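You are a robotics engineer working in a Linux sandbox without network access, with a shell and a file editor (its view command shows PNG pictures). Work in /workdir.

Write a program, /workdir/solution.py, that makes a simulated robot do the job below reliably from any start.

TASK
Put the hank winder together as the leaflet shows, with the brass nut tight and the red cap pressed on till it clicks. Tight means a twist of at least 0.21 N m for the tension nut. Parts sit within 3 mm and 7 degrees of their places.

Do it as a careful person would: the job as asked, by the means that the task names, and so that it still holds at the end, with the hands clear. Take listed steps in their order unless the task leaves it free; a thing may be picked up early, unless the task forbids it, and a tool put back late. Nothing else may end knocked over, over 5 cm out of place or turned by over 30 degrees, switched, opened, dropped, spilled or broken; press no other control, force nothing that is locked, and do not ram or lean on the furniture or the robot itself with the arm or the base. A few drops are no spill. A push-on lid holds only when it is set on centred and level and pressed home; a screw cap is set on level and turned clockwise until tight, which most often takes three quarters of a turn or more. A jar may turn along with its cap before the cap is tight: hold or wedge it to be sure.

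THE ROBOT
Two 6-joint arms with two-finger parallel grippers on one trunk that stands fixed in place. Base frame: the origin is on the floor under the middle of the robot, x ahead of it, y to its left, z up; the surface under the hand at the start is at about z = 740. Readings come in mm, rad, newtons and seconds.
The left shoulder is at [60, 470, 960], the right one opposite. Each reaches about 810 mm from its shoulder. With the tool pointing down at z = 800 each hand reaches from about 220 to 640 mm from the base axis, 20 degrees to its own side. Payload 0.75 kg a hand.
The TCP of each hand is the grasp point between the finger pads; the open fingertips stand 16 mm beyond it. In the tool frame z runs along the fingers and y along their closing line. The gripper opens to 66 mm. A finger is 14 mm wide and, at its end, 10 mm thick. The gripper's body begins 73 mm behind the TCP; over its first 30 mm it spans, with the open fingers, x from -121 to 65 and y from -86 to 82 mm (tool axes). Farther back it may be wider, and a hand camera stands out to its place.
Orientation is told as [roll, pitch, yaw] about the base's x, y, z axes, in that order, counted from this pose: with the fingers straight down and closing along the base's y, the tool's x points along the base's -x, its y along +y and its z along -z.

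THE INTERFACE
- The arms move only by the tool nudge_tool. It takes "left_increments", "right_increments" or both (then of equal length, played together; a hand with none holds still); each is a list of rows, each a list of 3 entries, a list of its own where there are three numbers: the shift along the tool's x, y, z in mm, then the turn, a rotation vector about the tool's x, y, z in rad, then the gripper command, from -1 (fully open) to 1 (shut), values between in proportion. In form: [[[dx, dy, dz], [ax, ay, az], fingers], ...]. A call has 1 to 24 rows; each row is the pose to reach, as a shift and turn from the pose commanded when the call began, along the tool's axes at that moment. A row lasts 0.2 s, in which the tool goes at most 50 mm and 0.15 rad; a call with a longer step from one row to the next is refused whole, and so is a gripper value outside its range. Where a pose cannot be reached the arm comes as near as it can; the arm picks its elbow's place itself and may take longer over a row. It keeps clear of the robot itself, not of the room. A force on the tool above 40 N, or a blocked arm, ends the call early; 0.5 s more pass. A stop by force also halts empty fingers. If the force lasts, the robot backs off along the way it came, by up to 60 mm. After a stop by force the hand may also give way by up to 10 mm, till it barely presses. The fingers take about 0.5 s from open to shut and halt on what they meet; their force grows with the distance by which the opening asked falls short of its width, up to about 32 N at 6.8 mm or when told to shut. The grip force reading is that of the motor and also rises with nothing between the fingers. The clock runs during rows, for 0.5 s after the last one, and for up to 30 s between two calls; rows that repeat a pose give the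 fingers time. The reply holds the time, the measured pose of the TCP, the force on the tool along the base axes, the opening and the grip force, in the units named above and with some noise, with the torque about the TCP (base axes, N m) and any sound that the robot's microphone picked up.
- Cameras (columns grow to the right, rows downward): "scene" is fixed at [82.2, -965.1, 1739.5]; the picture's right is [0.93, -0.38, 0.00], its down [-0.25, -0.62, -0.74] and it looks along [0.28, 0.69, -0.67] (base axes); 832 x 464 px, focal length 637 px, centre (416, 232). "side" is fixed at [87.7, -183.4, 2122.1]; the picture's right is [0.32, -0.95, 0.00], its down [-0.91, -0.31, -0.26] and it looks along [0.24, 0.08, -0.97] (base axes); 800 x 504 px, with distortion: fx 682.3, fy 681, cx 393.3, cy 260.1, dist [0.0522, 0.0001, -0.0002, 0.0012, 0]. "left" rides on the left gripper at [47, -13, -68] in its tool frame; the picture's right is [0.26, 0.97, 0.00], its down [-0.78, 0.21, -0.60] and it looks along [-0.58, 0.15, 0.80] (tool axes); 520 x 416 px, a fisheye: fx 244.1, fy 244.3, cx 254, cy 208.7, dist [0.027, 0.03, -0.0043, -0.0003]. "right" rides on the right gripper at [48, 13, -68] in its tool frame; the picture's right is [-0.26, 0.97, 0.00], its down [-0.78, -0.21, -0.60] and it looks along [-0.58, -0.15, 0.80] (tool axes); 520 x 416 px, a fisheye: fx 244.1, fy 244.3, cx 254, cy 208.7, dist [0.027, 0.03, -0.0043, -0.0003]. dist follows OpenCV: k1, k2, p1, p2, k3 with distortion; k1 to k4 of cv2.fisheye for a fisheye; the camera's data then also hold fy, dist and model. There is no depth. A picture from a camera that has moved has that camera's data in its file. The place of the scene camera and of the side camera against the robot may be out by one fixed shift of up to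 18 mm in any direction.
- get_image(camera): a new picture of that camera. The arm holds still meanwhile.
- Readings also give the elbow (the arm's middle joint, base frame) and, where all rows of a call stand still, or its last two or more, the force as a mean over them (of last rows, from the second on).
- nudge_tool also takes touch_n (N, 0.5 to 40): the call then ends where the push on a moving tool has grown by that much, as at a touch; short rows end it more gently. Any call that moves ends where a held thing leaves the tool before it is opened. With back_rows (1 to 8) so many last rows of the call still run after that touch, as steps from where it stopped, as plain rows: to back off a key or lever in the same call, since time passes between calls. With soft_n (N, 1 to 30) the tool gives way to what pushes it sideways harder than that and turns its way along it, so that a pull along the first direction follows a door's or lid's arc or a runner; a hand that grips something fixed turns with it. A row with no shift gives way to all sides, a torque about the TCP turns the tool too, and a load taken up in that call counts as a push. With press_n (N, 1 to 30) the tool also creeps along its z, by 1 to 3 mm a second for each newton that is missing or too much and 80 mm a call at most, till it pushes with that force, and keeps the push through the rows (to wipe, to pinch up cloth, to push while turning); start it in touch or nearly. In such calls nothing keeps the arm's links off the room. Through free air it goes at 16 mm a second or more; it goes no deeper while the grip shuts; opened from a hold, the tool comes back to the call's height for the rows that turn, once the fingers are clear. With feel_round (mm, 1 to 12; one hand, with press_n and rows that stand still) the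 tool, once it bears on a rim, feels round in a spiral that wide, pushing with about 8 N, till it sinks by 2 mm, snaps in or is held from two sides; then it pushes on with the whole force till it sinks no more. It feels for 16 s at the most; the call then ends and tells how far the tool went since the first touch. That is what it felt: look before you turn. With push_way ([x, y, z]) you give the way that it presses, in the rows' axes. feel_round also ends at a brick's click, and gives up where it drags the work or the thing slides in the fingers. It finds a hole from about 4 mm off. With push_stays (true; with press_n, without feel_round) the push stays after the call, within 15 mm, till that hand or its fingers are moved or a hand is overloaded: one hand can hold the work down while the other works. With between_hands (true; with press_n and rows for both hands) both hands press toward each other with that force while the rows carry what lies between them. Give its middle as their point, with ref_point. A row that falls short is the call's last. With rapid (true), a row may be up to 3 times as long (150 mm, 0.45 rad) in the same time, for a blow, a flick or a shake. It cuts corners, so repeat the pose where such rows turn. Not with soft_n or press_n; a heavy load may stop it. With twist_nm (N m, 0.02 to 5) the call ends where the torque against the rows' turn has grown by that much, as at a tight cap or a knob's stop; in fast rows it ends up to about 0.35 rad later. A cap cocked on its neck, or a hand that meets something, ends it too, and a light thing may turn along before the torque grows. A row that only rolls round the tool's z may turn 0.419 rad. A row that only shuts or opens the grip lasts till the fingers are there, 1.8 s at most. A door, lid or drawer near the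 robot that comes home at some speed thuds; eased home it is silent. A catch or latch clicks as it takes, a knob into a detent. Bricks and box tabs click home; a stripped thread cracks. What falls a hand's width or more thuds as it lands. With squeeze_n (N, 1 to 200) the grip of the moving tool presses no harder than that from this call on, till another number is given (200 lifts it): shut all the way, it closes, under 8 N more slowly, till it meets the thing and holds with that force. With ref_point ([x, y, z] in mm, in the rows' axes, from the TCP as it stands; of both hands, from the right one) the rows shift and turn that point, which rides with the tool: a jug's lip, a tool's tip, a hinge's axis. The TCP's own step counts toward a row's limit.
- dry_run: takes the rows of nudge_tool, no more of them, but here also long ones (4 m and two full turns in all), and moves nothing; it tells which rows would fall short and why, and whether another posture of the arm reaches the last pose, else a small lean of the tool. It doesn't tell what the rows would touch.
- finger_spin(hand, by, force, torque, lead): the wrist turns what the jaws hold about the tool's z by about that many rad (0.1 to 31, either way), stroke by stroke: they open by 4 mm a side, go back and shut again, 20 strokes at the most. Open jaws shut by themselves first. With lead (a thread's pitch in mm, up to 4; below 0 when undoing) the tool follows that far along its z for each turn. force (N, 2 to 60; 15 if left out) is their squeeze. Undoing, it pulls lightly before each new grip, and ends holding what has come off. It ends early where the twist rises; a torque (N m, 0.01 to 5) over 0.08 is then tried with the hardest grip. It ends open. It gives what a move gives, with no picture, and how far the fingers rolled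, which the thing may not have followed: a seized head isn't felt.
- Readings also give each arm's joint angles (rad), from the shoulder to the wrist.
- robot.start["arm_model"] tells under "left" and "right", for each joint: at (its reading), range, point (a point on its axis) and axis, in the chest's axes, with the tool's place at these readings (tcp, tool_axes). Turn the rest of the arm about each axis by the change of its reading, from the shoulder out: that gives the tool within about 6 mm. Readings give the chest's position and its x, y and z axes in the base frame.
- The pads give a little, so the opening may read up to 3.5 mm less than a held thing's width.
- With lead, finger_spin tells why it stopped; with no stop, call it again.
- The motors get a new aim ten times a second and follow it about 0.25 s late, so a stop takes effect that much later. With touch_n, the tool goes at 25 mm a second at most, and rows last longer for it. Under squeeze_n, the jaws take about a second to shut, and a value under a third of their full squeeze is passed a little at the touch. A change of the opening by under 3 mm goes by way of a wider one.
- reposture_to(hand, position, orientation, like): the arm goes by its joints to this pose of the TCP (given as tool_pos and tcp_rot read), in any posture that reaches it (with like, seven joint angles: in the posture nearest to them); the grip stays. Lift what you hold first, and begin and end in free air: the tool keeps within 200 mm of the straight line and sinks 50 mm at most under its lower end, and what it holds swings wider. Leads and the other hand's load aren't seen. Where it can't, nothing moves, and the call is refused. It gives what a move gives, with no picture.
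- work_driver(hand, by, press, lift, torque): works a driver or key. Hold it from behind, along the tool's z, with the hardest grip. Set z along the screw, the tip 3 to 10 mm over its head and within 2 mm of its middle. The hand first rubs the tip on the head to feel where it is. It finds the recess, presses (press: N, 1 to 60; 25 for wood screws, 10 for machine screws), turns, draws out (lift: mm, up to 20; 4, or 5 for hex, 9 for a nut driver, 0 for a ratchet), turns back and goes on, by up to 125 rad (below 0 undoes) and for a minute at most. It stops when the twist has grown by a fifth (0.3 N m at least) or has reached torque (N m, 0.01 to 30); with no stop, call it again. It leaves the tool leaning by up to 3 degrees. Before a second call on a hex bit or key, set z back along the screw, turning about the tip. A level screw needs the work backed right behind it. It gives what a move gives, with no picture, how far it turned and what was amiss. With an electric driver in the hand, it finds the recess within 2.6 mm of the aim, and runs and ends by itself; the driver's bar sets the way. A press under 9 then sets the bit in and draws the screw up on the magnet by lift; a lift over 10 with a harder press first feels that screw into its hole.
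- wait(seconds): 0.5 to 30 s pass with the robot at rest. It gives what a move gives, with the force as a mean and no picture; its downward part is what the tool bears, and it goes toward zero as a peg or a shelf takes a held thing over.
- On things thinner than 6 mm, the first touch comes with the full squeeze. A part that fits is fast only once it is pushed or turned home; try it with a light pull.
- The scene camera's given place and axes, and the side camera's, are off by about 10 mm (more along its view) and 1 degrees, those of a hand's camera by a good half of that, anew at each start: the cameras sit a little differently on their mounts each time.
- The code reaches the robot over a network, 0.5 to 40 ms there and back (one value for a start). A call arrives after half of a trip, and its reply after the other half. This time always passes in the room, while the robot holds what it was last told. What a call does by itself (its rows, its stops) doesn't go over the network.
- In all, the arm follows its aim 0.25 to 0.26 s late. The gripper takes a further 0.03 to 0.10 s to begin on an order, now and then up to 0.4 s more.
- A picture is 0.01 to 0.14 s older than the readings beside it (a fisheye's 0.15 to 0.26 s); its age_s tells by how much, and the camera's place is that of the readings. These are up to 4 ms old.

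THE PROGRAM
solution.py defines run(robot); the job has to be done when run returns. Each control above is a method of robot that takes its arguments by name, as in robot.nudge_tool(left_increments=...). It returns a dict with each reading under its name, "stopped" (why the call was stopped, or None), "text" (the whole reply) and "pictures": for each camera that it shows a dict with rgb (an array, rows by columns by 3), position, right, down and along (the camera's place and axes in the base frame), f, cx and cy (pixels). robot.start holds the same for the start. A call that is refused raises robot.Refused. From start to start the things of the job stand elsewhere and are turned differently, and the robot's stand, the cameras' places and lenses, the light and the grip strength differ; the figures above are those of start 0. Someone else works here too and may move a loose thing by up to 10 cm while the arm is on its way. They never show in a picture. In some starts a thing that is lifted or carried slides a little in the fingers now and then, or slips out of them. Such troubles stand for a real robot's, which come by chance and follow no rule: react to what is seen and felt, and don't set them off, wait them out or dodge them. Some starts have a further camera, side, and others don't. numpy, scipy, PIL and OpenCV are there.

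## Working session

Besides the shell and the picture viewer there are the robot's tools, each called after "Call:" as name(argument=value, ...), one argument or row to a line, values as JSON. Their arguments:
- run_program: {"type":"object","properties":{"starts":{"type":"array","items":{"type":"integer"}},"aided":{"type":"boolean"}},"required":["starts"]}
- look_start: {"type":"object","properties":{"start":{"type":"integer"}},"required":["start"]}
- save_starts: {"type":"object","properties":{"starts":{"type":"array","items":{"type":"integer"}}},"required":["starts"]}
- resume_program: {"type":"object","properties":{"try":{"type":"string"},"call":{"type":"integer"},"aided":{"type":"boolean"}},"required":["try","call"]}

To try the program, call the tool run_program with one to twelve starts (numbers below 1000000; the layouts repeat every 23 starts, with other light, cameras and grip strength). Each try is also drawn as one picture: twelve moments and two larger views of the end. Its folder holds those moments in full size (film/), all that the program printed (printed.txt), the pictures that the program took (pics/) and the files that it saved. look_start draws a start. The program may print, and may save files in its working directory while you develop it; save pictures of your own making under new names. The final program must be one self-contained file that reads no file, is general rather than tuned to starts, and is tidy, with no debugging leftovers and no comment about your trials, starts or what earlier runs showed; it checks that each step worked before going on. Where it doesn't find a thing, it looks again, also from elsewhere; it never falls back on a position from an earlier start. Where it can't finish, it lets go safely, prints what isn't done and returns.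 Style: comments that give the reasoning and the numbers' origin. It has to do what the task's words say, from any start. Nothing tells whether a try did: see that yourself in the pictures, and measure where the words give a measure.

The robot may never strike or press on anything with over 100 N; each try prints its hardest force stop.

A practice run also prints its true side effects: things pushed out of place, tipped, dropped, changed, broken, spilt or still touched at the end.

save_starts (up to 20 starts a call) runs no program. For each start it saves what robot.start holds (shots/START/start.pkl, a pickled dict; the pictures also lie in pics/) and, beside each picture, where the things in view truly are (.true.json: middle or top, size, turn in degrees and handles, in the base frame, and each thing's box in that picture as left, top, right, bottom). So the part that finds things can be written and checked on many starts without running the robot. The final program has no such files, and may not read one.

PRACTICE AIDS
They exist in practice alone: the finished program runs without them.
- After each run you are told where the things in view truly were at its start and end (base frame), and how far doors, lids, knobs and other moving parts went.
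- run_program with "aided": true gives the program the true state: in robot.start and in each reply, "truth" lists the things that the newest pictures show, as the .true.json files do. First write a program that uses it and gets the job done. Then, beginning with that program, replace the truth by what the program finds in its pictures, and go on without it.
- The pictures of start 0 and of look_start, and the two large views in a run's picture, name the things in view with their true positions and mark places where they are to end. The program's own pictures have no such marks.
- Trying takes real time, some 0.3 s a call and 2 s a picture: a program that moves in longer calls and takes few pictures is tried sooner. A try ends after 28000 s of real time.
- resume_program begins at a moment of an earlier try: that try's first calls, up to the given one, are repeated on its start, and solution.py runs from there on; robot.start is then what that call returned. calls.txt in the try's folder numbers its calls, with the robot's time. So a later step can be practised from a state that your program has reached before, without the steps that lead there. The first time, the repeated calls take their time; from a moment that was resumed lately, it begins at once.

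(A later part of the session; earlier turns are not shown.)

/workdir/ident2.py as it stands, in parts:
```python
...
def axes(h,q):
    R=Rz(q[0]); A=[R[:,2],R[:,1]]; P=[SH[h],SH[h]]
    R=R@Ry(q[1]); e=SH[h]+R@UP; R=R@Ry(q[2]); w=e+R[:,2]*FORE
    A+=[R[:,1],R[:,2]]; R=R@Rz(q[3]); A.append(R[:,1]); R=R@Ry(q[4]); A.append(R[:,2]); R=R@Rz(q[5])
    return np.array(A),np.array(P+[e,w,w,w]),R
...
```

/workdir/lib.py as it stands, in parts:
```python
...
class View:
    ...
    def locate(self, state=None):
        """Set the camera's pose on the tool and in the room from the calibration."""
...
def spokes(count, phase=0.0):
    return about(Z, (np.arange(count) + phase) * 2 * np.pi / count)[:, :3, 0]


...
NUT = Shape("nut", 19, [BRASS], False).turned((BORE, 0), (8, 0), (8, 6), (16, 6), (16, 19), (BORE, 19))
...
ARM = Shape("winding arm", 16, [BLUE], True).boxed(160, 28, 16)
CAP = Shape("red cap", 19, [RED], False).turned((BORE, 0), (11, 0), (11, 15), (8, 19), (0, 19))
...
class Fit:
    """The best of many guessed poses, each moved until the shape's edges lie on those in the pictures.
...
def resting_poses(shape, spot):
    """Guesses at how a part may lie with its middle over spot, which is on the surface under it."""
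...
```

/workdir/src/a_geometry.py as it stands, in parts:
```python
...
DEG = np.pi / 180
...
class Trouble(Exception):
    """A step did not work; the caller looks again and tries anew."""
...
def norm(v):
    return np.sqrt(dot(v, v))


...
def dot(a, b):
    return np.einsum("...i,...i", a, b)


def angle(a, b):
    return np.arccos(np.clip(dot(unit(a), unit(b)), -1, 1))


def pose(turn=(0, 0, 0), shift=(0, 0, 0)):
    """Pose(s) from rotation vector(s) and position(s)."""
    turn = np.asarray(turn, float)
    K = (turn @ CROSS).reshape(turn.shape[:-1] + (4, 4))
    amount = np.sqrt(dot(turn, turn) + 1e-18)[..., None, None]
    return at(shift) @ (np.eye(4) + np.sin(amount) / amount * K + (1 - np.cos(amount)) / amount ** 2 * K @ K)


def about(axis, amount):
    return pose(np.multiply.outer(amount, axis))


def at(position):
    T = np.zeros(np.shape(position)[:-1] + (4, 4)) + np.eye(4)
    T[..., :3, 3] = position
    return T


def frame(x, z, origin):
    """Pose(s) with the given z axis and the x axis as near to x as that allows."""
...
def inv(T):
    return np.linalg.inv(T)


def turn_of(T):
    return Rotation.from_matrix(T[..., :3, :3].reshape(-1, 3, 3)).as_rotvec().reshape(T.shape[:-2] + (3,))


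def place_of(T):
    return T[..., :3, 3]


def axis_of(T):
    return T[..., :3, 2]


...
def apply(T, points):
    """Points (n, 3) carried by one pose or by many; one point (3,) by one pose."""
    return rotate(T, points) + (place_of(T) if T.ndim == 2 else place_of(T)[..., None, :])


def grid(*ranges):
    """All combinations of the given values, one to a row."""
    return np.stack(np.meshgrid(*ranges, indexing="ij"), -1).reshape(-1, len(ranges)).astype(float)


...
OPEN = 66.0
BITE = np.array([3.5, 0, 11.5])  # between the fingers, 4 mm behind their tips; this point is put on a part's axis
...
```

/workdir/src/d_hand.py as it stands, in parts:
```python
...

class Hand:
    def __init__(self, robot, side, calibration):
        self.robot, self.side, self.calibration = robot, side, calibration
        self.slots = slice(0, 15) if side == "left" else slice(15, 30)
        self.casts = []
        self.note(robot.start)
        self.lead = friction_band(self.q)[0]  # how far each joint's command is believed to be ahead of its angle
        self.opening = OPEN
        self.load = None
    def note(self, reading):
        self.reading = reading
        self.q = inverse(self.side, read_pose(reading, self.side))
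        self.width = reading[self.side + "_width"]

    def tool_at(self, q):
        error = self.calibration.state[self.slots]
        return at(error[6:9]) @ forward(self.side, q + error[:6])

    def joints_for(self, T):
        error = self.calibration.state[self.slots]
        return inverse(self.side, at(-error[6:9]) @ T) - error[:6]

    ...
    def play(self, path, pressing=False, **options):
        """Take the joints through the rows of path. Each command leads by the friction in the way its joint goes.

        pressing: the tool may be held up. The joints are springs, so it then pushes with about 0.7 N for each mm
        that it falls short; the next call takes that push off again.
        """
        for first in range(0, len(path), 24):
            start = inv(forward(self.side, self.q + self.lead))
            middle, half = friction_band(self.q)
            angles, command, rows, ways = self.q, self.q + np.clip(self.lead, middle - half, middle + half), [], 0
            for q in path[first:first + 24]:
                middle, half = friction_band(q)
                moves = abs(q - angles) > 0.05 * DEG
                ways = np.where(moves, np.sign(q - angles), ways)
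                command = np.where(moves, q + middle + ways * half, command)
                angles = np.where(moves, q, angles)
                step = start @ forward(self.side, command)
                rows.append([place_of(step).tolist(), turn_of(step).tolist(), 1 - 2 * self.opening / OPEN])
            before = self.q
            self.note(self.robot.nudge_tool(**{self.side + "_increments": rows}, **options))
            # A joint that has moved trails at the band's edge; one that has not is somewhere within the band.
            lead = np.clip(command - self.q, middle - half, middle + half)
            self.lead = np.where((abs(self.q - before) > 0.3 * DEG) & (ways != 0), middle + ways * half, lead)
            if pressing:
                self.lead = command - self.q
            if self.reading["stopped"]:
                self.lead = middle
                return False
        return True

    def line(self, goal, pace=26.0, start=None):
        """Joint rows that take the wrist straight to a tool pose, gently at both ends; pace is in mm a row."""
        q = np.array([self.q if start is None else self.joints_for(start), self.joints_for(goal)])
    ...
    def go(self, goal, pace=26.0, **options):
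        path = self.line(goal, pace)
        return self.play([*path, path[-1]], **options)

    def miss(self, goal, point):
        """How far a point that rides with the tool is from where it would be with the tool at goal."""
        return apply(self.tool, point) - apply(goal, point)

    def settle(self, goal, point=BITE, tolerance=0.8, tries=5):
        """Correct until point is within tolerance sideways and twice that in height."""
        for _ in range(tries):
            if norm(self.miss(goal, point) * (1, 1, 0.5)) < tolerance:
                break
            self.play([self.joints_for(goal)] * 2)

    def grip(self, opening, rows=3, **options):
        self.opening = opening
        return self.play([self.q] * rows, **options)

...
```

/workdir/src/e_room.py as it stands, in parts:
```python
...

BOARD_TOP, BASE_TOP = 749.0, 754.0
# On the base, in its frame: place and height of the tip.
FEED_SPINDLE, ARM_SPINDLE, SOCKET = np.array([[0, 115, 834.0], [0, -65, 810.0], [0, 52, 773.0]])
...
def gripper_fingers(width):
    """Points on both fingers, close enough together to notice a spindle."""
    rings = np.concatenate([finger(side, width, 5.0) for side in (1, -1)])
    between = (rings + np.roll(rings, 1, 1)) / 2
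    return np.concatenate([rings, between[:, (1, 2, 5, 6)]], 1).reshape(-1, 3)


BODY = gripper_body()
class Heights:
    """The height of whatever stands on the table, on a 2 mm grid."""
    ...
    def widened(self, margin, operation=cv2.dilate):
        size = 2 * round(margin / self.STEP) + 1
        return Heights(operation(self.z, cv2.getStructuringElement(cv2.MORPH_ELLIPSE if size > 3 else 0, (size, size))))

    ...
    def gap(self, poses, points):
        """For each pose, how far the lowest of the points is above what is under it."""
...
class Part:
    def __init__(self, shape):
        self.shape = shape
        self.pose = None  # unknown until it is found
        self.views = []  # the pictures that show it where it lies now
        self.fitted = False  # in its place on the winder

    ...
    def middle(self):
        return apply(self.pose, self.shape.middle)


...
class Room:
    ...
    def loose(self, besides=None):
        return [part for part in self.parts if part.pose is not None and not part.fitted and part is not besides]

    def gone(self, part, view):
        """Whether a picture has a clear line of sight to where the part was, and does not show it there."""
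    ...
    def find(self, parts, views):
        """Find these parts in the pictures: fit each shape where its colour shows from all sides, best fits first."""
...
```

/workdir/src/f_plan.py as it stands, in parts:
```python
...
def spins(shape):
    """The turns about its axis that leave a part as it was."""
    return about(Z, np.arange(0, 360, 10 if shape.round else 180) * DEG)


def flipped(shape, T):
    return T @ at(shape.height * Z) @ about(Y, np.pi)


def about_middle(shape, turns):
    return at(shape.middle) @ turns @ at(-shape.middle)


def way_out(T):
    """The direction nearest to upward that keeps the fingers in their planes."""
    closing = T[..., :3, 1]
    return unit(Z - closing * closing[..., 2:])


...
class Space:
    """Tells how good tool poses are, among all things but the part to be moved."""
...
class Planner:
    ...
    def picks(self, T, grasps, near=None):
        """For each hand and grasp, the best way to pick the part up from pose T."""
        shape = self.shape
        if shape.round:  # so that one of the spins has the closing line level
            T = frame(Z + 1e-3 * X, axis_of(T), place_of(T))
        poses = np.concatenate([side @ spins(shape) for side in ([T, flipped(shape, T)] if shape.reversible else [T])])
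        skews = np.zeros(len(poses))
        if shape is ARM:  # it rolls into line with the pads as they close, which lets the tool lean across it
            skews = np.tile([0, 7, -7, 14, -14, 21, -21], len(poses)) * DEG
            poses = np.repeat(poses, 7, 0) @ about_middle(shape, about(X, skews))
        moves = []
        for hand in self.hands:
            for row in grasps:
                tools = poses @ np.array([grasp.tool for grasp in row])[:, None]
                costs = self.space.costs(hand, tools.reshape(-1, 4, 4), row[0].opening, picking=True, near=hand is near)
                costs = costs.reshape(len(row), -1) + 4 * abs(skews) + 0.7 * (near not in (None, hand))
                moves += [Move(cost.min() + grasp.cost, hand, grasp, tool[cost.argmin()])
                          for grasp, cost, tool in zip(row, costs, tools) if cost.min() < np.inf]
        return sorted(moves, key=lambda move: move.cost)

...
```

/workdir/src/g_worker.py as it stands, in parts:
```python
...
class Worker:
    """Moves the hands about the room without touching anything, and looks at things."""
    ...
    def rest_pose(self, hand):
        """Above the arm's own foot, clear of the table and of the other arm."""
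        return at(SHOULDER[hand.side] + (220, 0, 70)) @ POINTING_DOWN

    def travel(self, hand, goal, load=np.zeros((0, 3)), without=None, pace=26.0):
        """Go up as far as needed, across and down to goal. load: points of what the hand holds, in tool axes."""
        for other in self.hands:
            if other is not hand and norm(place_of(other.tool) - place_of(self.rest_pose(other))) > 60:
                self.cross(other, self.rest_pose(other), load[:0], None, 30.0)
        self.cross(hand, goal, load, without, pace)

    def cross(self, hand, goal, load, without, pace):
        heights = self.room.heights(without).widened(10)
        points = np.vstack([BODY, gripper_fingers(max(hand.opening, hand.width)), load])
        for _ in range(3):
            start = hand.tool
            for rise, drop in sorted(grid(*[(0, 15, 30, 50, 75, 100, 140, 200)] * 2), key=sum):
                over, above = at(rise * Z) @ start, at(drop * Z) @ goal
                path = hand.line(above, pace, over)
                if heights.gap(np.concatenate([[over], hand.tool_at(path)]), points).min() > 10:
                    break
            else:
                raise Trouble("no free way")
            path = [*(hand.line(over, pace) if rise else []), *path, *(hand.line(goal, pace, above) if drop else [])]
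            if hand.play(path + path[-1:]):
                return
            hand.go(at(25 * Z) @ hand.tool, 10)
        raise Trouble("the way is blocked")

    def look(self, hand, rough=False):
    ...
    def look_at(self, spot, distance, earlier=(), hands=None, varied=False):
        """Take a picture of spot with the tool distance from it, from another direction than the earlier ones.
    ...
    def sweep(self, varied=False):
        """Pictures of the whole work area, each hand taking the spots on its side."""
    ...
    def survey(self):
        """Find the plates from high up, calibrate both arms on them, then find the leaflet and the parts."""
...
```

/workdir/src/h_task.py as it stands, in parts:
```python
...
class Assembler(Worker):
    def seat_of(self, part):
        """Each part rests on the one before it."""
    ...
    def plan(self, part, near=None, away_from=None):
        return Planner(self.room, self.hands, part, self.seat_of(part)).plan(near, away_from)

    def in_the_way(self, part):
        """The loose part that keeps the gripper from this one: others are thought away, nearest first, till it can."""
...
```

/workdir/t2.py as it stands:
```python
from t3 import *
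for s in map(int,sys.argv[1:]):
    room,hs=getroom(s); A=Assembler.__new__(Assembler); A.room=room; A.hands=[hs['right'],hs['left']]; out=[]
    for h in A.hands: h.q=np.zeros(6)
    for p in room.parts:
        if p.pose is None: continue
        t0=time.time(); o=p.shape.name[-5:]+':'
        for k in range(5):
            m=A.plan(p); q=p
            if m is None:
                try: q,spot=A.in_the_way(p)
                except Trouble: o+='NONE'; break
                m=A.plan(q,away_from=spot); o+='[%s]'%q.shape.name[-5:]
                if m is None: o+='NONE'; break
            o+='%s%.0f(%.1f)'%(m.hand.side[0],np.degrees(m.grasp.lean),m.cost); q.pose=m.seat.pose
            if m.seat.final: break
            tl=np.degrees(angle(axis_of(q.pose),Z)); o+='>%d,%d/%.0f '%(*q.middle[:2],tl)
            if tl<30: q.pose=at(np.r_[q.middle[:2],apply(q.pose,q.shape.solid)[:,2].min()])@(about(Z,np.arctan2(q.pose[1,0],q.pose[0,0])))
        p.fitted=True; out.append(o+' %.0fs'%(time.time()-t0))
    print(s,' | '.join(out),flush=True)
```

```bash
cd /workdir; python - <<'E'
def sub(f,a,b,n=1):
    s=open(f).read(); assert a in s,(f,a); open(f,'w').write(s.replace(a,b,n))
f='src/f_plan.py'
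sub(f,'''        skews = np.zeros(len(poses))
        if shape is ARM:  # it rolls into line with the pads as they close, which lets the tool lean across it
            skews = np.tile([0, 7, -7, 14, -14, 21, -21], len(poses)) * DEG
            poses = np.repeat(poses, 7, 0) @ about_middle(shape, about(X, skews))
''','''        variants = [(poses, 0)]
        if shape is ARM:  # it rolls into line with the pads as they close, which lets the tool lean across it
            variants += [(poses @ at(shape.middle) @ about(X, skew * DEG) @ at(-shape.middle), 0.07 * abs(skew))
                         for skew in (7, -7, 14, -14, 21, -21)]
        elif abs(T[2, 2]) < 0.7:  # a thin part on its side leaves little room under its axis
            variants.append((at(2.5 * Z) @ poses, 0.6))
        extra = np.repeat([cost for _, cost in variants], len(poses))
        poses = np.concatenate([poses for poses, _ in variants])
''')
sub(f,"+ 4 * abs(skews) +","+ extra +")
sub(f,'''def about_middle(shape, turns):
    return at(shape.middle) @ turns @ at(-shape.middle)


''','')
f='src/g_worker.py'
sub(f,'''    def travel(self, hand, goal, load=np.zeros((0, 3)), without=None, pace=26.0):
        """Go up as far as needed, across and down to goal. load: points of what the hand holds, in tool axes."""
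        for other in self.hands:
            if other is not hand and norm(place_of(other.tool) - place_of(self.rest_pose(other))) > 60:
                self.cross(other, self.rest_pose(other), load[:0], None, 30.0)
        self.cross(hand, goal, load, without, pace)

    def cross(self, hand, goal, load, without, pace):
        heights = self.room.heights(without).widened(10)
        points = np.vstack([BODY, gripper_fingers(max(hand.opening, hand.width)), load])
        for _ in range(3):
            start = hand.tool
            for rise, drop in sorted(grid(*[(0, 15, 30, 50, 75, 100, 140, 200)] * 2), key=sum):
                over, above = at(rise * Z) @ start, at(drop * Z) @ goal
                path = hand.line(above, pace, over)
                if heights.gap(np.concatenate([[over], hand.tool_at(path)]), points).min() > 10:
                    break
            else:
                raise Trouble("no free way")
            path = [*(hand.line(over, pace) if rise else []), *path, *(hand.line(goal, pace, above) if drop else [])]
            if hand.play(path + path[-1:]):
                return
            hand.go(at(25 * Z) @ hand.tool, 10)
        raise Trouble("the way is blocked")
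''','''    def rest(self, hand):
        if norm(place_of(hand.tool) - place_of(self.rest_pose(hand))) > 60:
            self.cross(hand, self.rest_pose(hand))

    def travel(self, hand, goal):
        self.rest(self.left if hand is self.right else self.right)
        self.cross(hand, goal)

    def cross(self, hand, goal):
        """Go up as far as needed, across and down to goal."""
        heights = self.room.heights().widened(10)
        points = np.vstack([BODY, gripper_fingers(round(max(hand.opening, hand.width)))])
        if hand.load:
            points = np.vstack([points, apply(hand.load.pose, hand.load.part.shape.solid[::9])])
        pace = 22 if hand.load else 28
        for _ in range(3):
            start = hand.tool
            if norm(place_of(goal - start)[:2]) > 80:  # a tall part may have been moved into the way
                heights = Heights(np.maximum(heights.z, TALLEST))
            for rise, drop in sorted(grid(*[(0, 15, 30, 50, 75, 100, 140, 200)] * 2), key=sum):
                over, above = at(rise * Z) @ start, at(drop * Z) @ goal
                if heights.gap(np.array([over, above]), points).min() > 10:
                    path = hand.line(above, pace, over)
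                    if heights.gap(hand.tool_at(path), points).min() > 10:
                        break
            else:
                raise Trouble("no free way")
            path = [*(hand.line(over, pace) if rise else []), *path, *(hand.line(goal, pace, above) if drop else [])]
            if hand.play(path + path[-1:]):
                return
            hand.go(at(25 * Z) @ hand.tool, 10)
            pace = 14
        raise Trouble("the way is blocked")
''')
s=open(f).read()
s+='''
    def confirm(self, part, view):
        """Sharpen a part's pose with a new picture. False if that picture does not show it there."""
        shape = part.shape
        for old in part.views:
            old.locate()
        views = [view] + part.views[:3]
        spot = np.r_[part.middle[:2], apply(part.pose, shape.solid)[:, 2].min()]
        fit = Fit(shape, views, np.concatenate([[part.pose], resting_poses(shape, spot)]))
        if not Fit(shape, [view], fit.pose[None], reaches=()).good:
            return False
        part.pose, part.views = fit.pose, views
        return True

    def search(self, parts, spot=None):
        """Look for parts round spot, and then everywhere."""
        views = []
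        if spot is not None:
            for distance in (130, 190):
                for _ in range(2):
                    views += filter(None, [self.look_at(spot, distance, views)])
                self.room.find(parts, views)
                parts = [part for part in parts if part.pose is None]
                if not parts:
                    return
        self.room.find(parts, views + self.sweep())
'''
open(f,'w').write(s)
sub('src/e_room.py',"BOARD_TOP, BASE_TOP = 749.0, 754.0\n","BOARD_TOP, BASE_TOP, TALLEST = 749.0, 754.0, 816.0\n")
f='src/d_hand.py'
sub(f,'''            if self.reading["stopped"]:
                self.lead = middle
                return False
''','''            if self.reading["stopped"]:
                self.lead = middle
            if self.load and self.width < self.load.grasp.width - 6:
                raise Trouble("it is not between the fingers")
            if self.reading["stopped"]:
                return False
''')
sub(f,"class Hand:",'''class Load:
    """A part in the fingers, and its pose in tool axes."""

    def __init__(self, part, grasp):
        self.part, self.grasp, self.pose = part, grasp, inv(grasp.tool)


class Hand:''')
E
cat >> src/h_task.py <<'E'

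    def approach(self, part, away_from=None):
        """Bring a hand above the part and look; give the move that takes it from where it is seen to be."""
        move = self.plan(part, away_from=away_from)
        for _ in range(3):
            if move is None:
                return None
            hand, before = move.hand, part.pose
            top = apply(part.pose, part.shape.solid)[:, 2].max()
            self.travel(hand, at((top - apply(move.tool, BITE)[2] + 28) * way_out(move.tool)) @ move.tool)
            view = self.look(hand)
            self.notice(view, part)
            # The tool follows the part's middle and tilt, but not the meaningless spin of a round one.
            shift = aligned(part.shape, part.pose, before) @ inv(before)
            move.tool = shift @ move.tool
            space = Space(self.room, part)
            if norm(turn_of(shift)) < 8 * DEG and space.costs(hand, move.tool[None], move.grasp.opening, picking=True) < np.inf:
                return move
            move = self.plan(part, hand, away_from)
            if move and move.hand is hand and norm(hand.joints_for(move.tool) - hand.q) < 0.3:
                return move
        return move

    def notice(self, view, part):
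        """Check in a picture that the part, and those round it, are still where they were."""
        spot = part.middle
        moved = [other for other in self.room.loose(besides=part) if self.room.gone(other, view)]
        if not self.confirm(part, view):
            moved.append(part)
        if moved:
            spot = moved[-1].middle
            for other in moved:
                other.pose = None
            self.search(moved, spot)
            raise Trouble("moved: " + ", ".join(other.shape.name for other in moved))

    def take(self, part, move):
        hand, out = move.hand, way_out(move.tool)
        hand.opening = move.grasp.opening
        hand.go(at(np.clip(dot(-hand.miss(move.tool, BITE) * -1, out), 10, 30) * out) @ move.tool, 10)
        hand.settle(at(dot(hand.miss(move.tool, BITE), out) * out) @ move.tool, tolerance=1.5, tries=3)
        hand.go(move.tool, 5, pressing=True)
        hand.settle(move.tool, tolerance=1.0, tries=3)
        say("miss", hand.miss(move.tool, BITE))
        if norm(hand.miss(move.tool, BITE)) > 4:
            hand.go(at(40 * out) @ hand.tool, 8)
            raise Trouble("the fingers are held up")
        hand.grip(0)
        say("width", hand.width, move.grasp.width)
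        hand.load, part.last_seen, part.pose = Load(part, move.grasp), part.middle, None
        hand.go(at(30 * Z) @ hand.tool, 7)
        if hand.width > move.grasp.width + 2:
            say("wide", hand.width)

    def measure(self, hand):
        """Where the part sits in the fingers. They centre it and line it up, but it may lie off or tilt between them."""
        load, view = hand.load, self.look(hand)
        shifts = [(0, 0, 0)] + [(x, 0, z) for x in (-4, 4) for z in (-4, 4)]
        guesses = np.array([at(BITE + shift) @ about(Y, tilt * DEG) @ at(-BITE) @ T for shift in shifts
                            for tilt in (0, -12, 12, -28, 28) for T in (inv(load.grasp.tool),)] + [load.pose])
        fit = Fit(load.part.shape, [view], view.tool @ guesses, (4, 3, 2, 1.2, 0.8), (6, 0.5, 6, 0.015, 0.3, 0.015), view.tool)
        d = inv(view.tool) @ fit.pose @ load.grasp.tool
        say("in hand", view.n, "q %.2f s %.0f" % (fit.quality, fit.score), apply(d, BITE) - BITE, deg(turn_of(d)))
        if fit.good:
            load.pose = inv(view.tool) @ fit.pose
        return fit.good

    def hover(self, hand, seat, height):
        """Carry the load to height above where it will meet the seat; give the tool pose that has it in the seat."""
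        load = hand.load
        poses = seat.pose @ (spins(load.part.shape) if seat.final else np.eye(4)[None])
        costs = Space(self.room, load.part).costs(hand, poses @ load.grasp.tool, load.grasp.opening, seat.depth + 25)
        target = poses[costs.argmin()]
        self.travel(hand, at((seat.depth + height) * Z) @ target @ inv(load.pose))
        for _ in range(3):
            before = load.pose
            self.measure(hand)
            load.pose = aligned(load.part.shape, load.pose, before)
            if seat.final:
                target = aligned(load.part.shape, self.seat_of(load.part).pose, target)
            if norm(turn_of(load.pose @ inv(before))) < 4 * DEG:
                break
            hand.go(at((seat.depth + height) * Z) @ target @ inv(load.pose), 8)
        return target

    def let_go(self, hand, rise):
        opening, hand.load = hand.load.grasp.opening, None
        hand.grip(opening)
        hand.opening = opening
        hand.go(at(rise * way_out(hand.tool)) @ hand.tool, 9)
        hand.opening = OPEN

    def set_down(self, hand, seat):
        part = hand.load.part
        target = self.hover(hand, seat, 25)
        tool = target @ inv(hand.load.pose)
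        hand.go(at(4 * Z) @ tool, 7)
        hand.settle(at(4 * Z) @ tool, tolerance=1.5, tries=2)
        hand.go(at(-3 * Z) @ tool, 3, pressing=True)
        say("set down", hand.miss(tool, BITE))
        part.pose, part.views = hand.tool @ hand.load.pose, []
        self.let_go(hand, apply(part.pose, part.shape.solid)[:, 2].max() - apply(hand.tool, BITE)[2] + 28)
        hand.grip(OPEN)
        self.notice(self.look(hand), part)

    def insert(self, hand, seat):
        load = hand.load
        part, shape = load.part, load.part.shape
        target = self.hover(hand, seat, 15)
        tool, mouth = target @ inv(load.pose), place_of(load.pose)
        for k, offset in enumerate([0 * X, 0 * X, *(1.3 * spokes(5)), *(2.6 * spokes(7))]):
            goal = at(offset + seat.depth * Z) @ tool
            hand.go(at(4 * Z) @ goal, 6)
            hand.settle(at(4 * Z) @ goal, mouth, 0.6)
            m0 = hand.miss(goal, mouth)
            hand.go(at(-min(9, seat.depth + 3) * Z) @ goal, 2.5, pressing=True)
            say("try", k, offset[:2], m0, hand.miss(goal, mouth), hand.reading[hand.side + "_ft_force"])
            if hand.miss(goal, mouth)[2] < -4.5:
                break
        else:
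            raise Trouble("it does not go on")
        tool = at(hand.miss(goal, mouth) * (1, 1, 0) + offset) @ tool
        hand.go(at(-4 * Z) @ tool, 5, pressing=True)
        say("seat", hand.miss(tool, mouth), hand.reading[hand.side + "_ft_force"])
        if shape is CAP:
            self.press_cap(hand, tool)
        if shape is NUT:
            self.screw_nut(hand, tool)
        part.pose, part.fitted, part.views = target, True, []
        self.let_go(hand, seat.depth + 25)
        hand.grip(OPEN)
        view = self.look(hand)
        fit = Fit(shape, [view], target[None], (3, 2, 1.2), (3, 3, 3, 0.1, 0.1, 0.1))
        say("check", view.n, "q %.2f s %.0f" % (fit.quality, fit.score), place_of(fit.pose - target), deg(turn_of(fit.pose @ inv(target))))
        if shape is ARM:
            part.pose = fit.pose

    def press_cap(self, hand, tool):
        for depth in (10, 20, 30):
            hand.go(at(-depth * Z) @ tool, 4, pressing=True)
            say("cap", depth, hand.miss(tool, BITE), hand.reading[hand.side + "_ft_force"])
            if "click" in hand.reading["text"]:
                break

    def screw_nut(self, hand, tool):
        hand.play([hand.q] * 2)
        for _ in range(3):
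            hand.note(self.robot.finger_spin(hand=hand.side, by=12, force=20, torque=0.3, lead=2))
            say("nut", hand.miss(tool, BITE), hand.reading["text"])
            if "twist" in hand.reading["text"]:
                break

    def install(self, part):
        for _ in range(8):
            try:
                if part.pose is None:
                    self.search([part], part.last_seen)
                    if part.pose is None:
                        continue
                moving, move = part, self.approach(part)
                if move is None:
                    moving, spot = self.in_the_way(part)
                    move = self.approach(moving, spot)
                    if move is None:
                        raise Trouble("cannot clear the way")
                say("move", desc(moving.pose, moving.shape), move.hand.side, deg(move.grasp.lean), "cost %.1f" % move.cost, move.seat.final)
                self.take(moving, move)
                if not move.seat.final:
                    self.set_down(move.hand, move.seat)
                    continue
                self.insert(move.hand, move.seat)
                return True
            except Trouble as trouble:
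                say("TROUBLE", part.shape.name, trouble)
                for hand in self.hands:
                    if hand.load:
                        if hand.width > hand.load.grasp.width - 6:
                            return False
                        hand.load = None
                        hand.grip(OPEN)
        return False


def run(robot):
    job = Assembler(robot)
    job.survey()
    for part in job.room.parts:
        if not job.install(part):
            print("not done:", part.shape.name)
            break
    for hand in job.hands:
        job.rest(hand)
E
python - <<'E'
def sub(f,a,b,n=1):
    s=open(f).read(); assert a in s,(f,a); open(f,'w').write(s.replace(a,b,n))
sub('/workdir/src/f_plan.py','def way_out(T):','''def aligned(shape, T, like):
    """The pose T, turned as the part's symmetry allows to be nearest to another."""
    if shape.reversible and dot(axis_of(T), axis_of(like)) < 0:
        T = flipped(shape, T)
    if shape.round:
        return frame(like[:3, 0], axis_of(T), place_of(T))
    return T if dot(T[:3, 0], like[:3, 0]) > 0 else T @ about(Z, np.pi)


def way_out(T):''')
sub('/workdir/src/e_room.py',"        self.views = []  # the pictures that show it where it lies now\n","        self.last_seen = None\n        self.views = []  # the pictures that show it where it lies now\n")
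E
cat > dbg.py <<'E'
import pickle,time,re,traceback
np.set_printoptions(precision=1,suppress=True,linewidth=170)
LOG=[]; EXTRA={}; NOW={'t':0,'n':0}; JOB=[]
_say=open('say.txt','w'); _tr=open('trace.txt','w')
def say(*a): print('%d %.0f'%(NOW['n'],NOW['t']),*a,file=_say,flush=True)
_look=Hand.look
def look(self):
    v=_look(self); d={k:getattr(v,k) for k in('q','width','raw','focal','centre','dist','read_mount','white')}; d.update(side=self.side,tag=EXTRA.get('tag',''),truth=self.reading.get('truth'),time=self.reading['time'],state=self.calibration.state,load=self.load and (self.load.part.shape.name,self.load.grasp.tool,self.load.pose),call=NOW['n']); v.n=len(LOG); v.log=d; LOG.append(d); return v
Hand.look=look
def save(cal): pickle.dump((LOG,cal.state,EXTRA),open('log.pkl','wb'))
def deg(a): return np.round(np.degrees(a),1)
def desc(T,shape): return '%s %s tilt %.1f'%(shape.name,apply(T,shape.middle).round(1),np.degrees(angle(axis_of(T),Z)))
class Spy:
    def __init__(s,r): s.r=r; s.start=r.start; s.Refused=r.Refused
    def __getattr__(s,name):
        def call(**k):
            o=getattr(s.r,name)(**k); NOW['n']+=1
            if name=='get_image': return o
            NOW['t']=o['time']; side=k.get('hand') or ('left' if 'left_increments' in k else 'right')
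            rows=k.get(side+'_increments',[]); extra=[l for l in o['text'].split('\n') if not re.match(r'(left_|right_|time|chest)',l)]
            print(NOW['n'],'%.1f'%o['time'],name[:6],side[0],len(rows),{a:b for a,b in k.items() if 'incr' not in a} or '',np.array(o[side+'_tool_pos']),'F',np.array(o[side+'_ft_force']),'w',o[side+'_width'],'q',np.array2string(np.array(o[side+'_joint angles'])[[0,1,3,4,5,6]],precision=2),o['stopped'] or '',' '.join(extra)[:400],file=_tr,flush=True)
            if o['stopped'] or re.search('click|thud|crack',o['text']): say('!',o['stopped'] or '',' '.join(extra)[:200])
            return o
        return call
_init=Worker.__init__
def init(self,robot): _init(self,robot); JOB.append(self)
Worker.__init__=init
_run=run
def run(robot):
    try: _run(Spy(robot))
    except Exception: say(traceback.format_exc()); print('CRASH')
    finally:
        save(JOB[0].calibration); print('pics',len(LOG),'cpu %.0f'%time.process_time(),'fitted',sum(p.fitted for p in JOB[0].room.parts))
E
python build.py dbg.py; python t2.py 22
```

```text
22 asher:r5(0.6) 1s | spool:l0(2.4)>357,112/0 r-20(0.3) 4s | cone:l0(2.1)>349,16/0 r0(0.0) 2s | nut:r0(0.0) 1s | guide:r-15(0.3) 0s | bush:l-50(4.7)>349,-7/0 r0(0.0) 4s | g arm:r-35(1.2) 1s | d cap:r0(0.1) 0s | peg:l-120(9.8)>421,-47/90 r50(2.5) 2s | peg:r-40(1.4) 0s
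```

Call:
run_program(
  starts=[17,10],
)

```text
start 17: the program ran to its end; ended at 1059 s after 455 calls; force stops 1, the hardest at 49 N; side effects: winder peg1 on the floor; picture: runs/010_start17/film.png
truly, at the start (base frame, mm): cork drag washer middle [517.0, -48.0, 746.0], turned -131.0 degrees; feed spool middle [530.0, 329.0, 766.0], turned -116.0 degrees; tension cone middle [474.0, 59.0, 757.0], turned 95.0 degrees; line guide middle [510.0, 20.0, 782.0], turned -90.0 degrees; arm bush middle [636.0, 252.0, 754.0], turned 146.0 degrees; winding arm middle [426.0, 275.0, 761.0], turned -98.0 degrees; hank peg middle [363.0, 266.0, 782.0], turned 5.0 degrees; hank peg middle [274.0, 159.0, 773.0], turned 55.0 degrees; tension nut middle [313.0, 306.0, 758.0], turned -162.0 degrees; spindle cap middle [379.0, 66.0, 758.0], turned -93.0 degrees; winder parts board middle [420.0, 145.0, 752.0], turned -90.0 degrees; winder base middle [410.0, -215.0, 787.0], turned -90.0 degrees; winder leaflet middle [742.0, -30.0, 873.0], turned -93.0 degrees
truly, at the end (base frame, mm): cork drag washer middle [409.0, -100.0, 760.0], turned -164.0 degrees; feed spool middle [409.0, -100.0, 786.0], turned 93.0 degrees; tension cone middle [410.0, -100.0, 814.0], turned 57.0 degrees; line guide middle [409.0, -162.0, 787.0], turned -89.0 degrees; arm bush middle [410.0, -279.0, 768.0], turned 40.0 degrees; winding arm middle [410.0, -280.0, 790.0], turned 92.0 degrees; hank peg middle [407.0, -215.0, 816.0], turned -132.0 degrees; hank peg middle [473.0, -648.0, 9.0], turned -105.0 degrees; tension nut middle [409.0, -100.0, 838.0], turned 169.0 degrees; spindle cap middle [410.0, -279.0, 808.0], turned -104.0 degrees; yellow beaded hook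 middle [327.0, -508.0, 756.0], turned -82.0 degrees; blue beaded hook middle [412.0, -526.0, 756.0], turned -96.0 degrees; yellow rig braid middle [341.0, -613.0, 750.0]; blue rig braid middle [421.0, -628.0, 750.0]; rig parts board middle [420.0, -625.0, 747.0], turned -90.0 degrees; red beaded hook middle [509.0, -512.0, 756.0], turned -76.0 degrees
pics 71 cpu 70 fitted 10

start 10: the program ran to its end; ended at 790 s after 298 calls; force stops 1, the hardest at 40 N; side effects: winder guide is still touched; picture: runs/010_start10/film.png
truly, at the start (base frame, mm): cork drag washer middle [368.0, 143.0, 755.0], turned -90.0 degrees; feed spool middle [554.0, 113.0, 768.0], turned 104.0 degrees; tension cone middle [504.0, 20.0, 757.0], turned -20.0 degrees; line guide middle [492.0, -92.0, 782.0], turned -91.0 degrees; arm bush middle [388.0, 65.0, 763.0], turned 154.0 degrees; winding arm middle [555.0, -139.0, 754.0], turned -83.0 degrees; hank peg middle [453.0, 42.0, 782.0], turned -35.0 degrees; hank peg middle [306.0, -32.0, 782.0], turned -142.0 degrees; tension nut middle [361.0, 7.0, 758.0], turned 141.0 degrees; spindle cap middle [565.0, 238.0, 749.0], turned -117.0 degrees; winder parts board middle [405.0, 35.0, 752.0], turned -91.0 degrees; winder base middle [410.0, -315.0, 787.0], turned -90.0 degrees
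truly, at the end (base frame, mm): cork drag washer middle [400.0, -201.0, 760.0], turned 107.0 degrees; feed spool middle [400.0, -203.0, 786.0], turned 132.0 degrees; tension cone middle [400.0, -202.0, 814.0], turned -74.0 degrees; line guide middle [273.0, -473.0, 1025.0], turned -91.0 degrees; arm bush middle [387.0, 64.0, 763.0], turned 153.0 degrees; winding arm middle [555.0, -139.0, 754.0], turned -83.0 degrees; hank peg middle [294.0, 31.0, 782.0], turned -34.0 degrees; hank peg middle [305.0, -32.0, 782.0], turned -142.0 degrees; tension nut middle [400.0, -202.0, 838.0], turned -46.0 degrees; spindle cap middle [565.0, 238.0, 749.0], turned -117.0 degrees; yellow beaded hook middle [327.0, -608.0, 756.0], turned -82.0 degrees; blue beaded hook middle [412.0, -626.0, 756.0], turned -96.0 degrees; winder base middle [404.0, -317.0, 787.0], turned -88.0 degrees; yellow rig braid middle [340.0, -713.0, 750.0]; red beaded hook middle [509.0, -612.0, 756.0], turned -76.0 degrees; blue rig braid middle [420.0, -728.0, 750.0]
not done: line guide
pics 40 cpu 47 fitted 4
```

```bash
cd /workdir; cut -c1-330 runs/010_start17/say.txt | sed 's/\.\( \|\]\)/\1/g; s/  */ /g' | head -150
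```

```text
61 190 move cork washer [517.4 -45.6 747.4] tilt 1.9 right -15.0 cost 0.6 True
68 199 miss [2 1.1 4 ]
69 202 TROUBLE cork washer the fingers are held up
71 204 move cork washer [517.4 -45.2 746.7] tilt 2.3 right -15.0 cost 0.6 True
76 211 miss [ 0.4 -0.6 -0.4]
77 212 width 40.6 42
81 221 in hand 21 q 0.60 s 23 [-0.7 0.6 0.6] [-0.2 3.5 0.1]
84 227 try 0 [0 0] [ 0.2 -0.2 4.1] [ 0.3 0.1 -5.4] [2.0, 1.9, 7.1]
85 231 seat [0.1 1.1 0.3] [-0.3, -1.1, 8.1]
89 237 check 22 q 0.66 s 33 [-0.5 0.5 1.6] [ 2.8 -1.6 -0.5]
97 257 TROUBLE spool moved: spool
99 262 move spool [529.7 332.4 764.8] tilt 12.0 left -25.0 cost 0.5 True
105 271 miss [ 0.8 -0.1 -0.8]
106 272 width 55.2 56
110 284 in hand 27 q 0.74 s 39 [-1.4 0 -0.6] [ 0.1 2.1 -0 ]
117 294 try 0 [0 0] [ 0.9 -3.5 12.1] [ 1.9 -2 -1.1] [-4.2, 5.4, 4.7]
124 303 try 1 [0 0] [-1.7 1.4 1.2] [ 1.8 -1.3 -0.2] [-8.7, 14.3, 4.7]
131 311 try 2 [1.3 0 ] [-1.6 1 0.1] [ 0.7 -2.5 -5 ] [3.9, -7.0, 5.1]
132 315 seat [ 0.3 -1.6 -0.2] [-11.8, 20.5, 7.3]
136 321 check 28 q 0.63 s 49 [ 1.8 -3 -0.8] [-2 -1.4 -0.2]
138 326 move cone [474.2 61.4 759.6] tilt 1.2 left -25.0 cost 1.0 True
145 336 miss [ 0.3 0.4 -0.3]
146 337 width 34.9 36
149 344 in hand 30 q 0.47 s 15 [-0.3 0.2 4.4] [ 0.2 7.3 -0.1]
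151 348 in hand 31 q 0.50 s 16 [-0.5 0 3.9] [ 0.1 6.9 -0.1]
158 356 try 0 [0 0] [0.3 0.3 2.4] [ 1 0.2 -2.4] [-2.3, 5.8, 5.6]
161 361 try 1 [0 0] [0.5 0.2 3.9] [ 0.1 -2.8 -0.5] [3.9, -5.7, 5.8]
168 370 try 2 [1.3 0 ] [-0.8 0.6 2.5] [-0.1 -0.9 -9.4] [0.6, -0.9, 5.4]
169 372 seat [ 0.4 -1 -0.8] [-6.8, 13.3, 7.5]
173 377 check 32 q 0.70 s 33 [-0.8 0.5 4 ] [-1.1 0.3 -0.2]
175 383 move nut [313.5 307.3 758.1] tilt 5.9 left 10.0 cost 2.1 False
178 390 miss [-0.3 0.4 0 ]
179 391 width 30.6 32
183 400 in hand 34 q 0.61 s 21 [-2.7 0.1 1.5] [ 0.1 10.1 0 ]
185 404 in hand 35 q 0.61 s 21 [-2.4 0.3 1.1] [ 0 11.2 -0 ]
188 409 set down [ 0.9 -3 -1.1]
196 430 move nut [296.5 31.8 755.3] tilt 9.5 right 0.0 cost 0.5 True
201 440 miss [ 0.6 -0.7 -0.9]
202 441 width 30.3 32
206 453 in hand 38 q 0.65 s 22 [ 0.7 0.2 -2.5] [-0 6.2 0 ]
208 456 in hand 39 q 0.64 s 21 [ 0.8 0.2 -2.5] [ 0 6.3 -0 ]
215 465 try 0 [0 0] [0.1 1.4 5 ] [ 1.3 1.3 -4.7] [4.0, 4.9, 4.4]
216 466 seat [0.9 0.7 4.8] [-9.6, -11.8, 9.0]
218 502 ! the force on the tool changed by as much as was asked; the commanded pose is now the measured one stopped: the force on the tool changed by as much as was asked; the commanded pose is now the measured one fingers rolled: 2.618 strokes: 2
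218 502 nut [1.9 0.9 7.7] time: 501.9
left_tool_pos: [277.4, 471.8, 1037.1]
left_tcp_rot: [0.005, 0.003, 0.03]
left_ft_force: [1.2, 0.0, 0.0]
left_torque: [-0.04, 0.01, 0.04]
left_width: 65.7
left_gripper_force: 0.0
left_joint angles: [-0.003, -0.466, 0.0, 2.096, -0.005, 1.515, 0.026]
left_elbow: [-19.9, 469.3, 1256.9]
right_tool_pos: [407.6, -95.4, 848.5]
right_tcp_rot: [0.087, 0.124, -2.162]
right_ft_force: [4.8, 3.7, -1.6]
right_torque: [0.17, -0.08, 0.04]
right_width: 65.7
right_gripper_force: 0.0
right_joint angles: [0.85, 0.583, 0.0, 1.445, -0.084, 0.983, 3.058]
right_elbow: [204.1, -307.4, 1179.2]
chest position: [0.0, 0.1, 960.0]
chest axes: [[1.0, 0.0, 0.0], [0.0, 1.0, 0.0], [0.0, 0.0, 1.0]]
stopped: the force on the tool changed by as much as was asked; the commanded pose is now the measured one
fingers rolled: 2.618
strokes: 2
219 532 ! the force on the tool changed by as much as was asked; the commanded pose is now the measured one stopped: the force on the tool changed by as much as was asked; the commanded pose is now the measured one fingers rolled: 0.0 strokes: 0
219 532 nut [ 0.8 -3 8.1] time: 532.2
left_tool_pos: [277.3, 471.8, 1037.4]
left_tcp_rot: [0.005, 0.002, 0.03]
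left_ft_force: [0.9, 0.7, 0.0]
left_torque: [0.02, 0.01, 0.02]
left_width: 65.7
left_gripper_force: 0.0
left_joint angles: [-0.003, -0.466, 0.0, 2.096, -0.005, 1.515, 0.026]
left_elbow: [-23.7, 470.7, 1255.3]
right_tool_pos: [407.1, -100.5, 847.9]
right_tcp_rot: [0.033, 0.094, -2.216]
right_ft_force: [6.9, 8.5, -2.0]
right_torque: [0.24, -0.18, -0.03]
right_width: 66.0
right_gripper_force: 0.1
right_joint angles: [0.827, 0.592, 0.0, 1.426, -0.028, 1.026, 3.058]
right_elbow: [206.4, -306.9, 1174.2]
chest position: [0.0, 0.1, 960.0]
chest axes: [[1.0, 0.0, 0.0], [0.0, 1.0, 0.0], [0.0, 0.0, 1.0]]
stopped: the force on the tool changed by as much as was asked; the commanded pose is now the measured one
fingers rolled: 0.0
strokes: 0
220 583 ! the arm has no room for the strokes fingers rolled: 0.052 strokes: 3 stopped: the arm has no room for the strokes
220 583 nut [ 1.8 0.9 -22.4] time: 582.9
left_tool_pos: [277.2, 471.8, 1037.6]
left_tcp_rot: [0.005, 0.0, 0.03]
left_ft_force: [0.1, -0.6, -0.5]
left_torque: [-0.02, 0.0, -0.02]
left_width: 65.7
left_gripper_force: 0.0
left_joint angles: [-0.003, -0.468, 0.0, 2.096, -0.005, 1.515, 0.024]
left_elbow: [-23.7, 470.7, 1255.3]
right_tool_pos: [408.4, -96.9, 817.1]
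right_tcp_rot: [0.047, 0.077, -1.904]
right_ft_force: [-12.0, -9.4, 2.4]
right_torque: [0.32, -0.37, 0.09]
right_width: 54.8
right_gripper_force: 18.0
right_joint angles: [0.824, 0.656, 0.0, 1.421, -0.014, 0.976, 2.735]
right_elbow: [215.2, -301.9, 1162.0]
chest position: [0.0, 0.1, 960.0]
chest axes: [[1.0, 0.0, 0.0001], [0.0, 1.0, 0.0], [-0.0001, 0.0, 1.0]]
fingers rolled: 0.052
strokes: 3
stopped: the arm has no room for the strokes
222 586 ! stopped in row 7 (right hand): the held thing left the tool; the commanded pose is now the measured one right joints allow a turn about the tool's z of: [0.175, -5.76] stopped in row 7 (right hand): the held thing left the tool; the commanded pose is now the measured one
224 587 check 40 q 0.62 s 26 [-1.7 -0.9 4.4] [-0.9 1.5 -0.5]
228 599 move line guide [509.8 23.7 786.1] tilt 1.8 right -35.0 cost 1.1 True
235 610 miss [-0.9 1.7 -0.1]
236 611 width 17.0 18
240 621 in hand 42 q 0.65 s 15 [8.3 0.6 8 ] [ 0.5 3.3 -0.4]
247 632 try 0 [0 0] [1.5 0.2 4.8] [ 0.7 1.7 -2.6] [-1.5, -4.8, 13.6]
250 639 try 1 [0 0] [-0.4 -0.3 3.8] [ 1.7 2.9 -1.2] [-12.5, -8.7, 10.8]
256 648 try 2 [1.3 0 ] [-0.3 0.3 3.4] [-2 0.2 -8.6] [-0.5, -0.7, 5.3]
257 651 seat [ 0 0.5 -0.8] [1.4, -0.7, 11.2]
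261 657 check 43 q 0.43 s 10 [-0.9 -0.3 0.8] [-0.4 -0.6 -0.7]
265 674 move bush [635.7 255.4 753.8] tilt 0.6 left -10.0 cost 2.1 False
268 679 miss [ 0.2 -0.3 -0.2]
269 680 width 25.0 26
273 691 in hand 45 q 0.53 s 12 [-1.6 -0 0.5] [-0.1 0.2 0 ]
275 695 set down [ 1.5 -1.2 -0.7]
284 715 move bush [293.8 36.3 765.6] tilt 3.1 right 0.0 cost 0.0 True
286 720 miss [-0.3 -0.5 0.5]
287 721 width 24.9 26
291 730 in hand 48 q 0.39 s 10 [-1.7 0.3 4.8] [ 0.2 -1 0 ]
298 739 try 0 [0 0] [-0.3 -0.1 3.8] [-0 0 -9.2] [2.3, 1.0, 6.0]
299 742 seat [ 1.5 0.5 -2.3] [-0.5, -0.4, 11.9]
303 748 check 49 q 0.64 s 22 [0.3 0.6 3.8] [ 1.1 -2.5 -0 ]
307 762 move winding arm [425.8 276.1 761.3] tilt 5.8 left -20.0 cost 2.5 False
312 770 miss [ 1.3 -0.4 -0.6]
313 772 width 27.5 28
318 786 in hand 51 q 0.67 s 38 [-0.9 -0.5 -0.5] [ 0 -0.1 0.4]
322 792 set down [ 0.3 -0.7 1 ]
330 810 move winding arm [ 302.7 -123.9 748.9] tilt 0.7 right 0.0 cost 0.1 True
332 815 miss [ 0.6 -0.7 -0.4]
333 816 width 27.6 28
336 823 in hand 54 q 0.47 s 12 [-0.8 0.9 0.1] [ 0.4 -0.9 -0.2]
342 831 try 0 [0 0] [-0.1 0.5 3.8] [1.8 1.6 0.5] [-3.1, -0.1, 21.7]
344 835 try 1 [0 0] [0.2 0.5 3.5] [1 1.1 0.3] [3.0, 2.4, 22.4]
346 839 try 2 [1.3 0 ] [ 0.3 -0.5 3.9] [1.7 0.4 0.4] [3.8, 0.9, 20.7]
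350 845 try 3 [0.4 1.2] [0 0.1 4.1] [1 0.6 0.4] [4.6, 2.6, 21.8]
357 854 try 4 [-1.1 0.8] [-0.3 -0.3 3.5] [ 0 -1.3 -8.8] [0.8, -0.2, 5.1]
358 856 seat [ 0.9 -0.5 0.2] [2.1, 2.4, 14.0]
```

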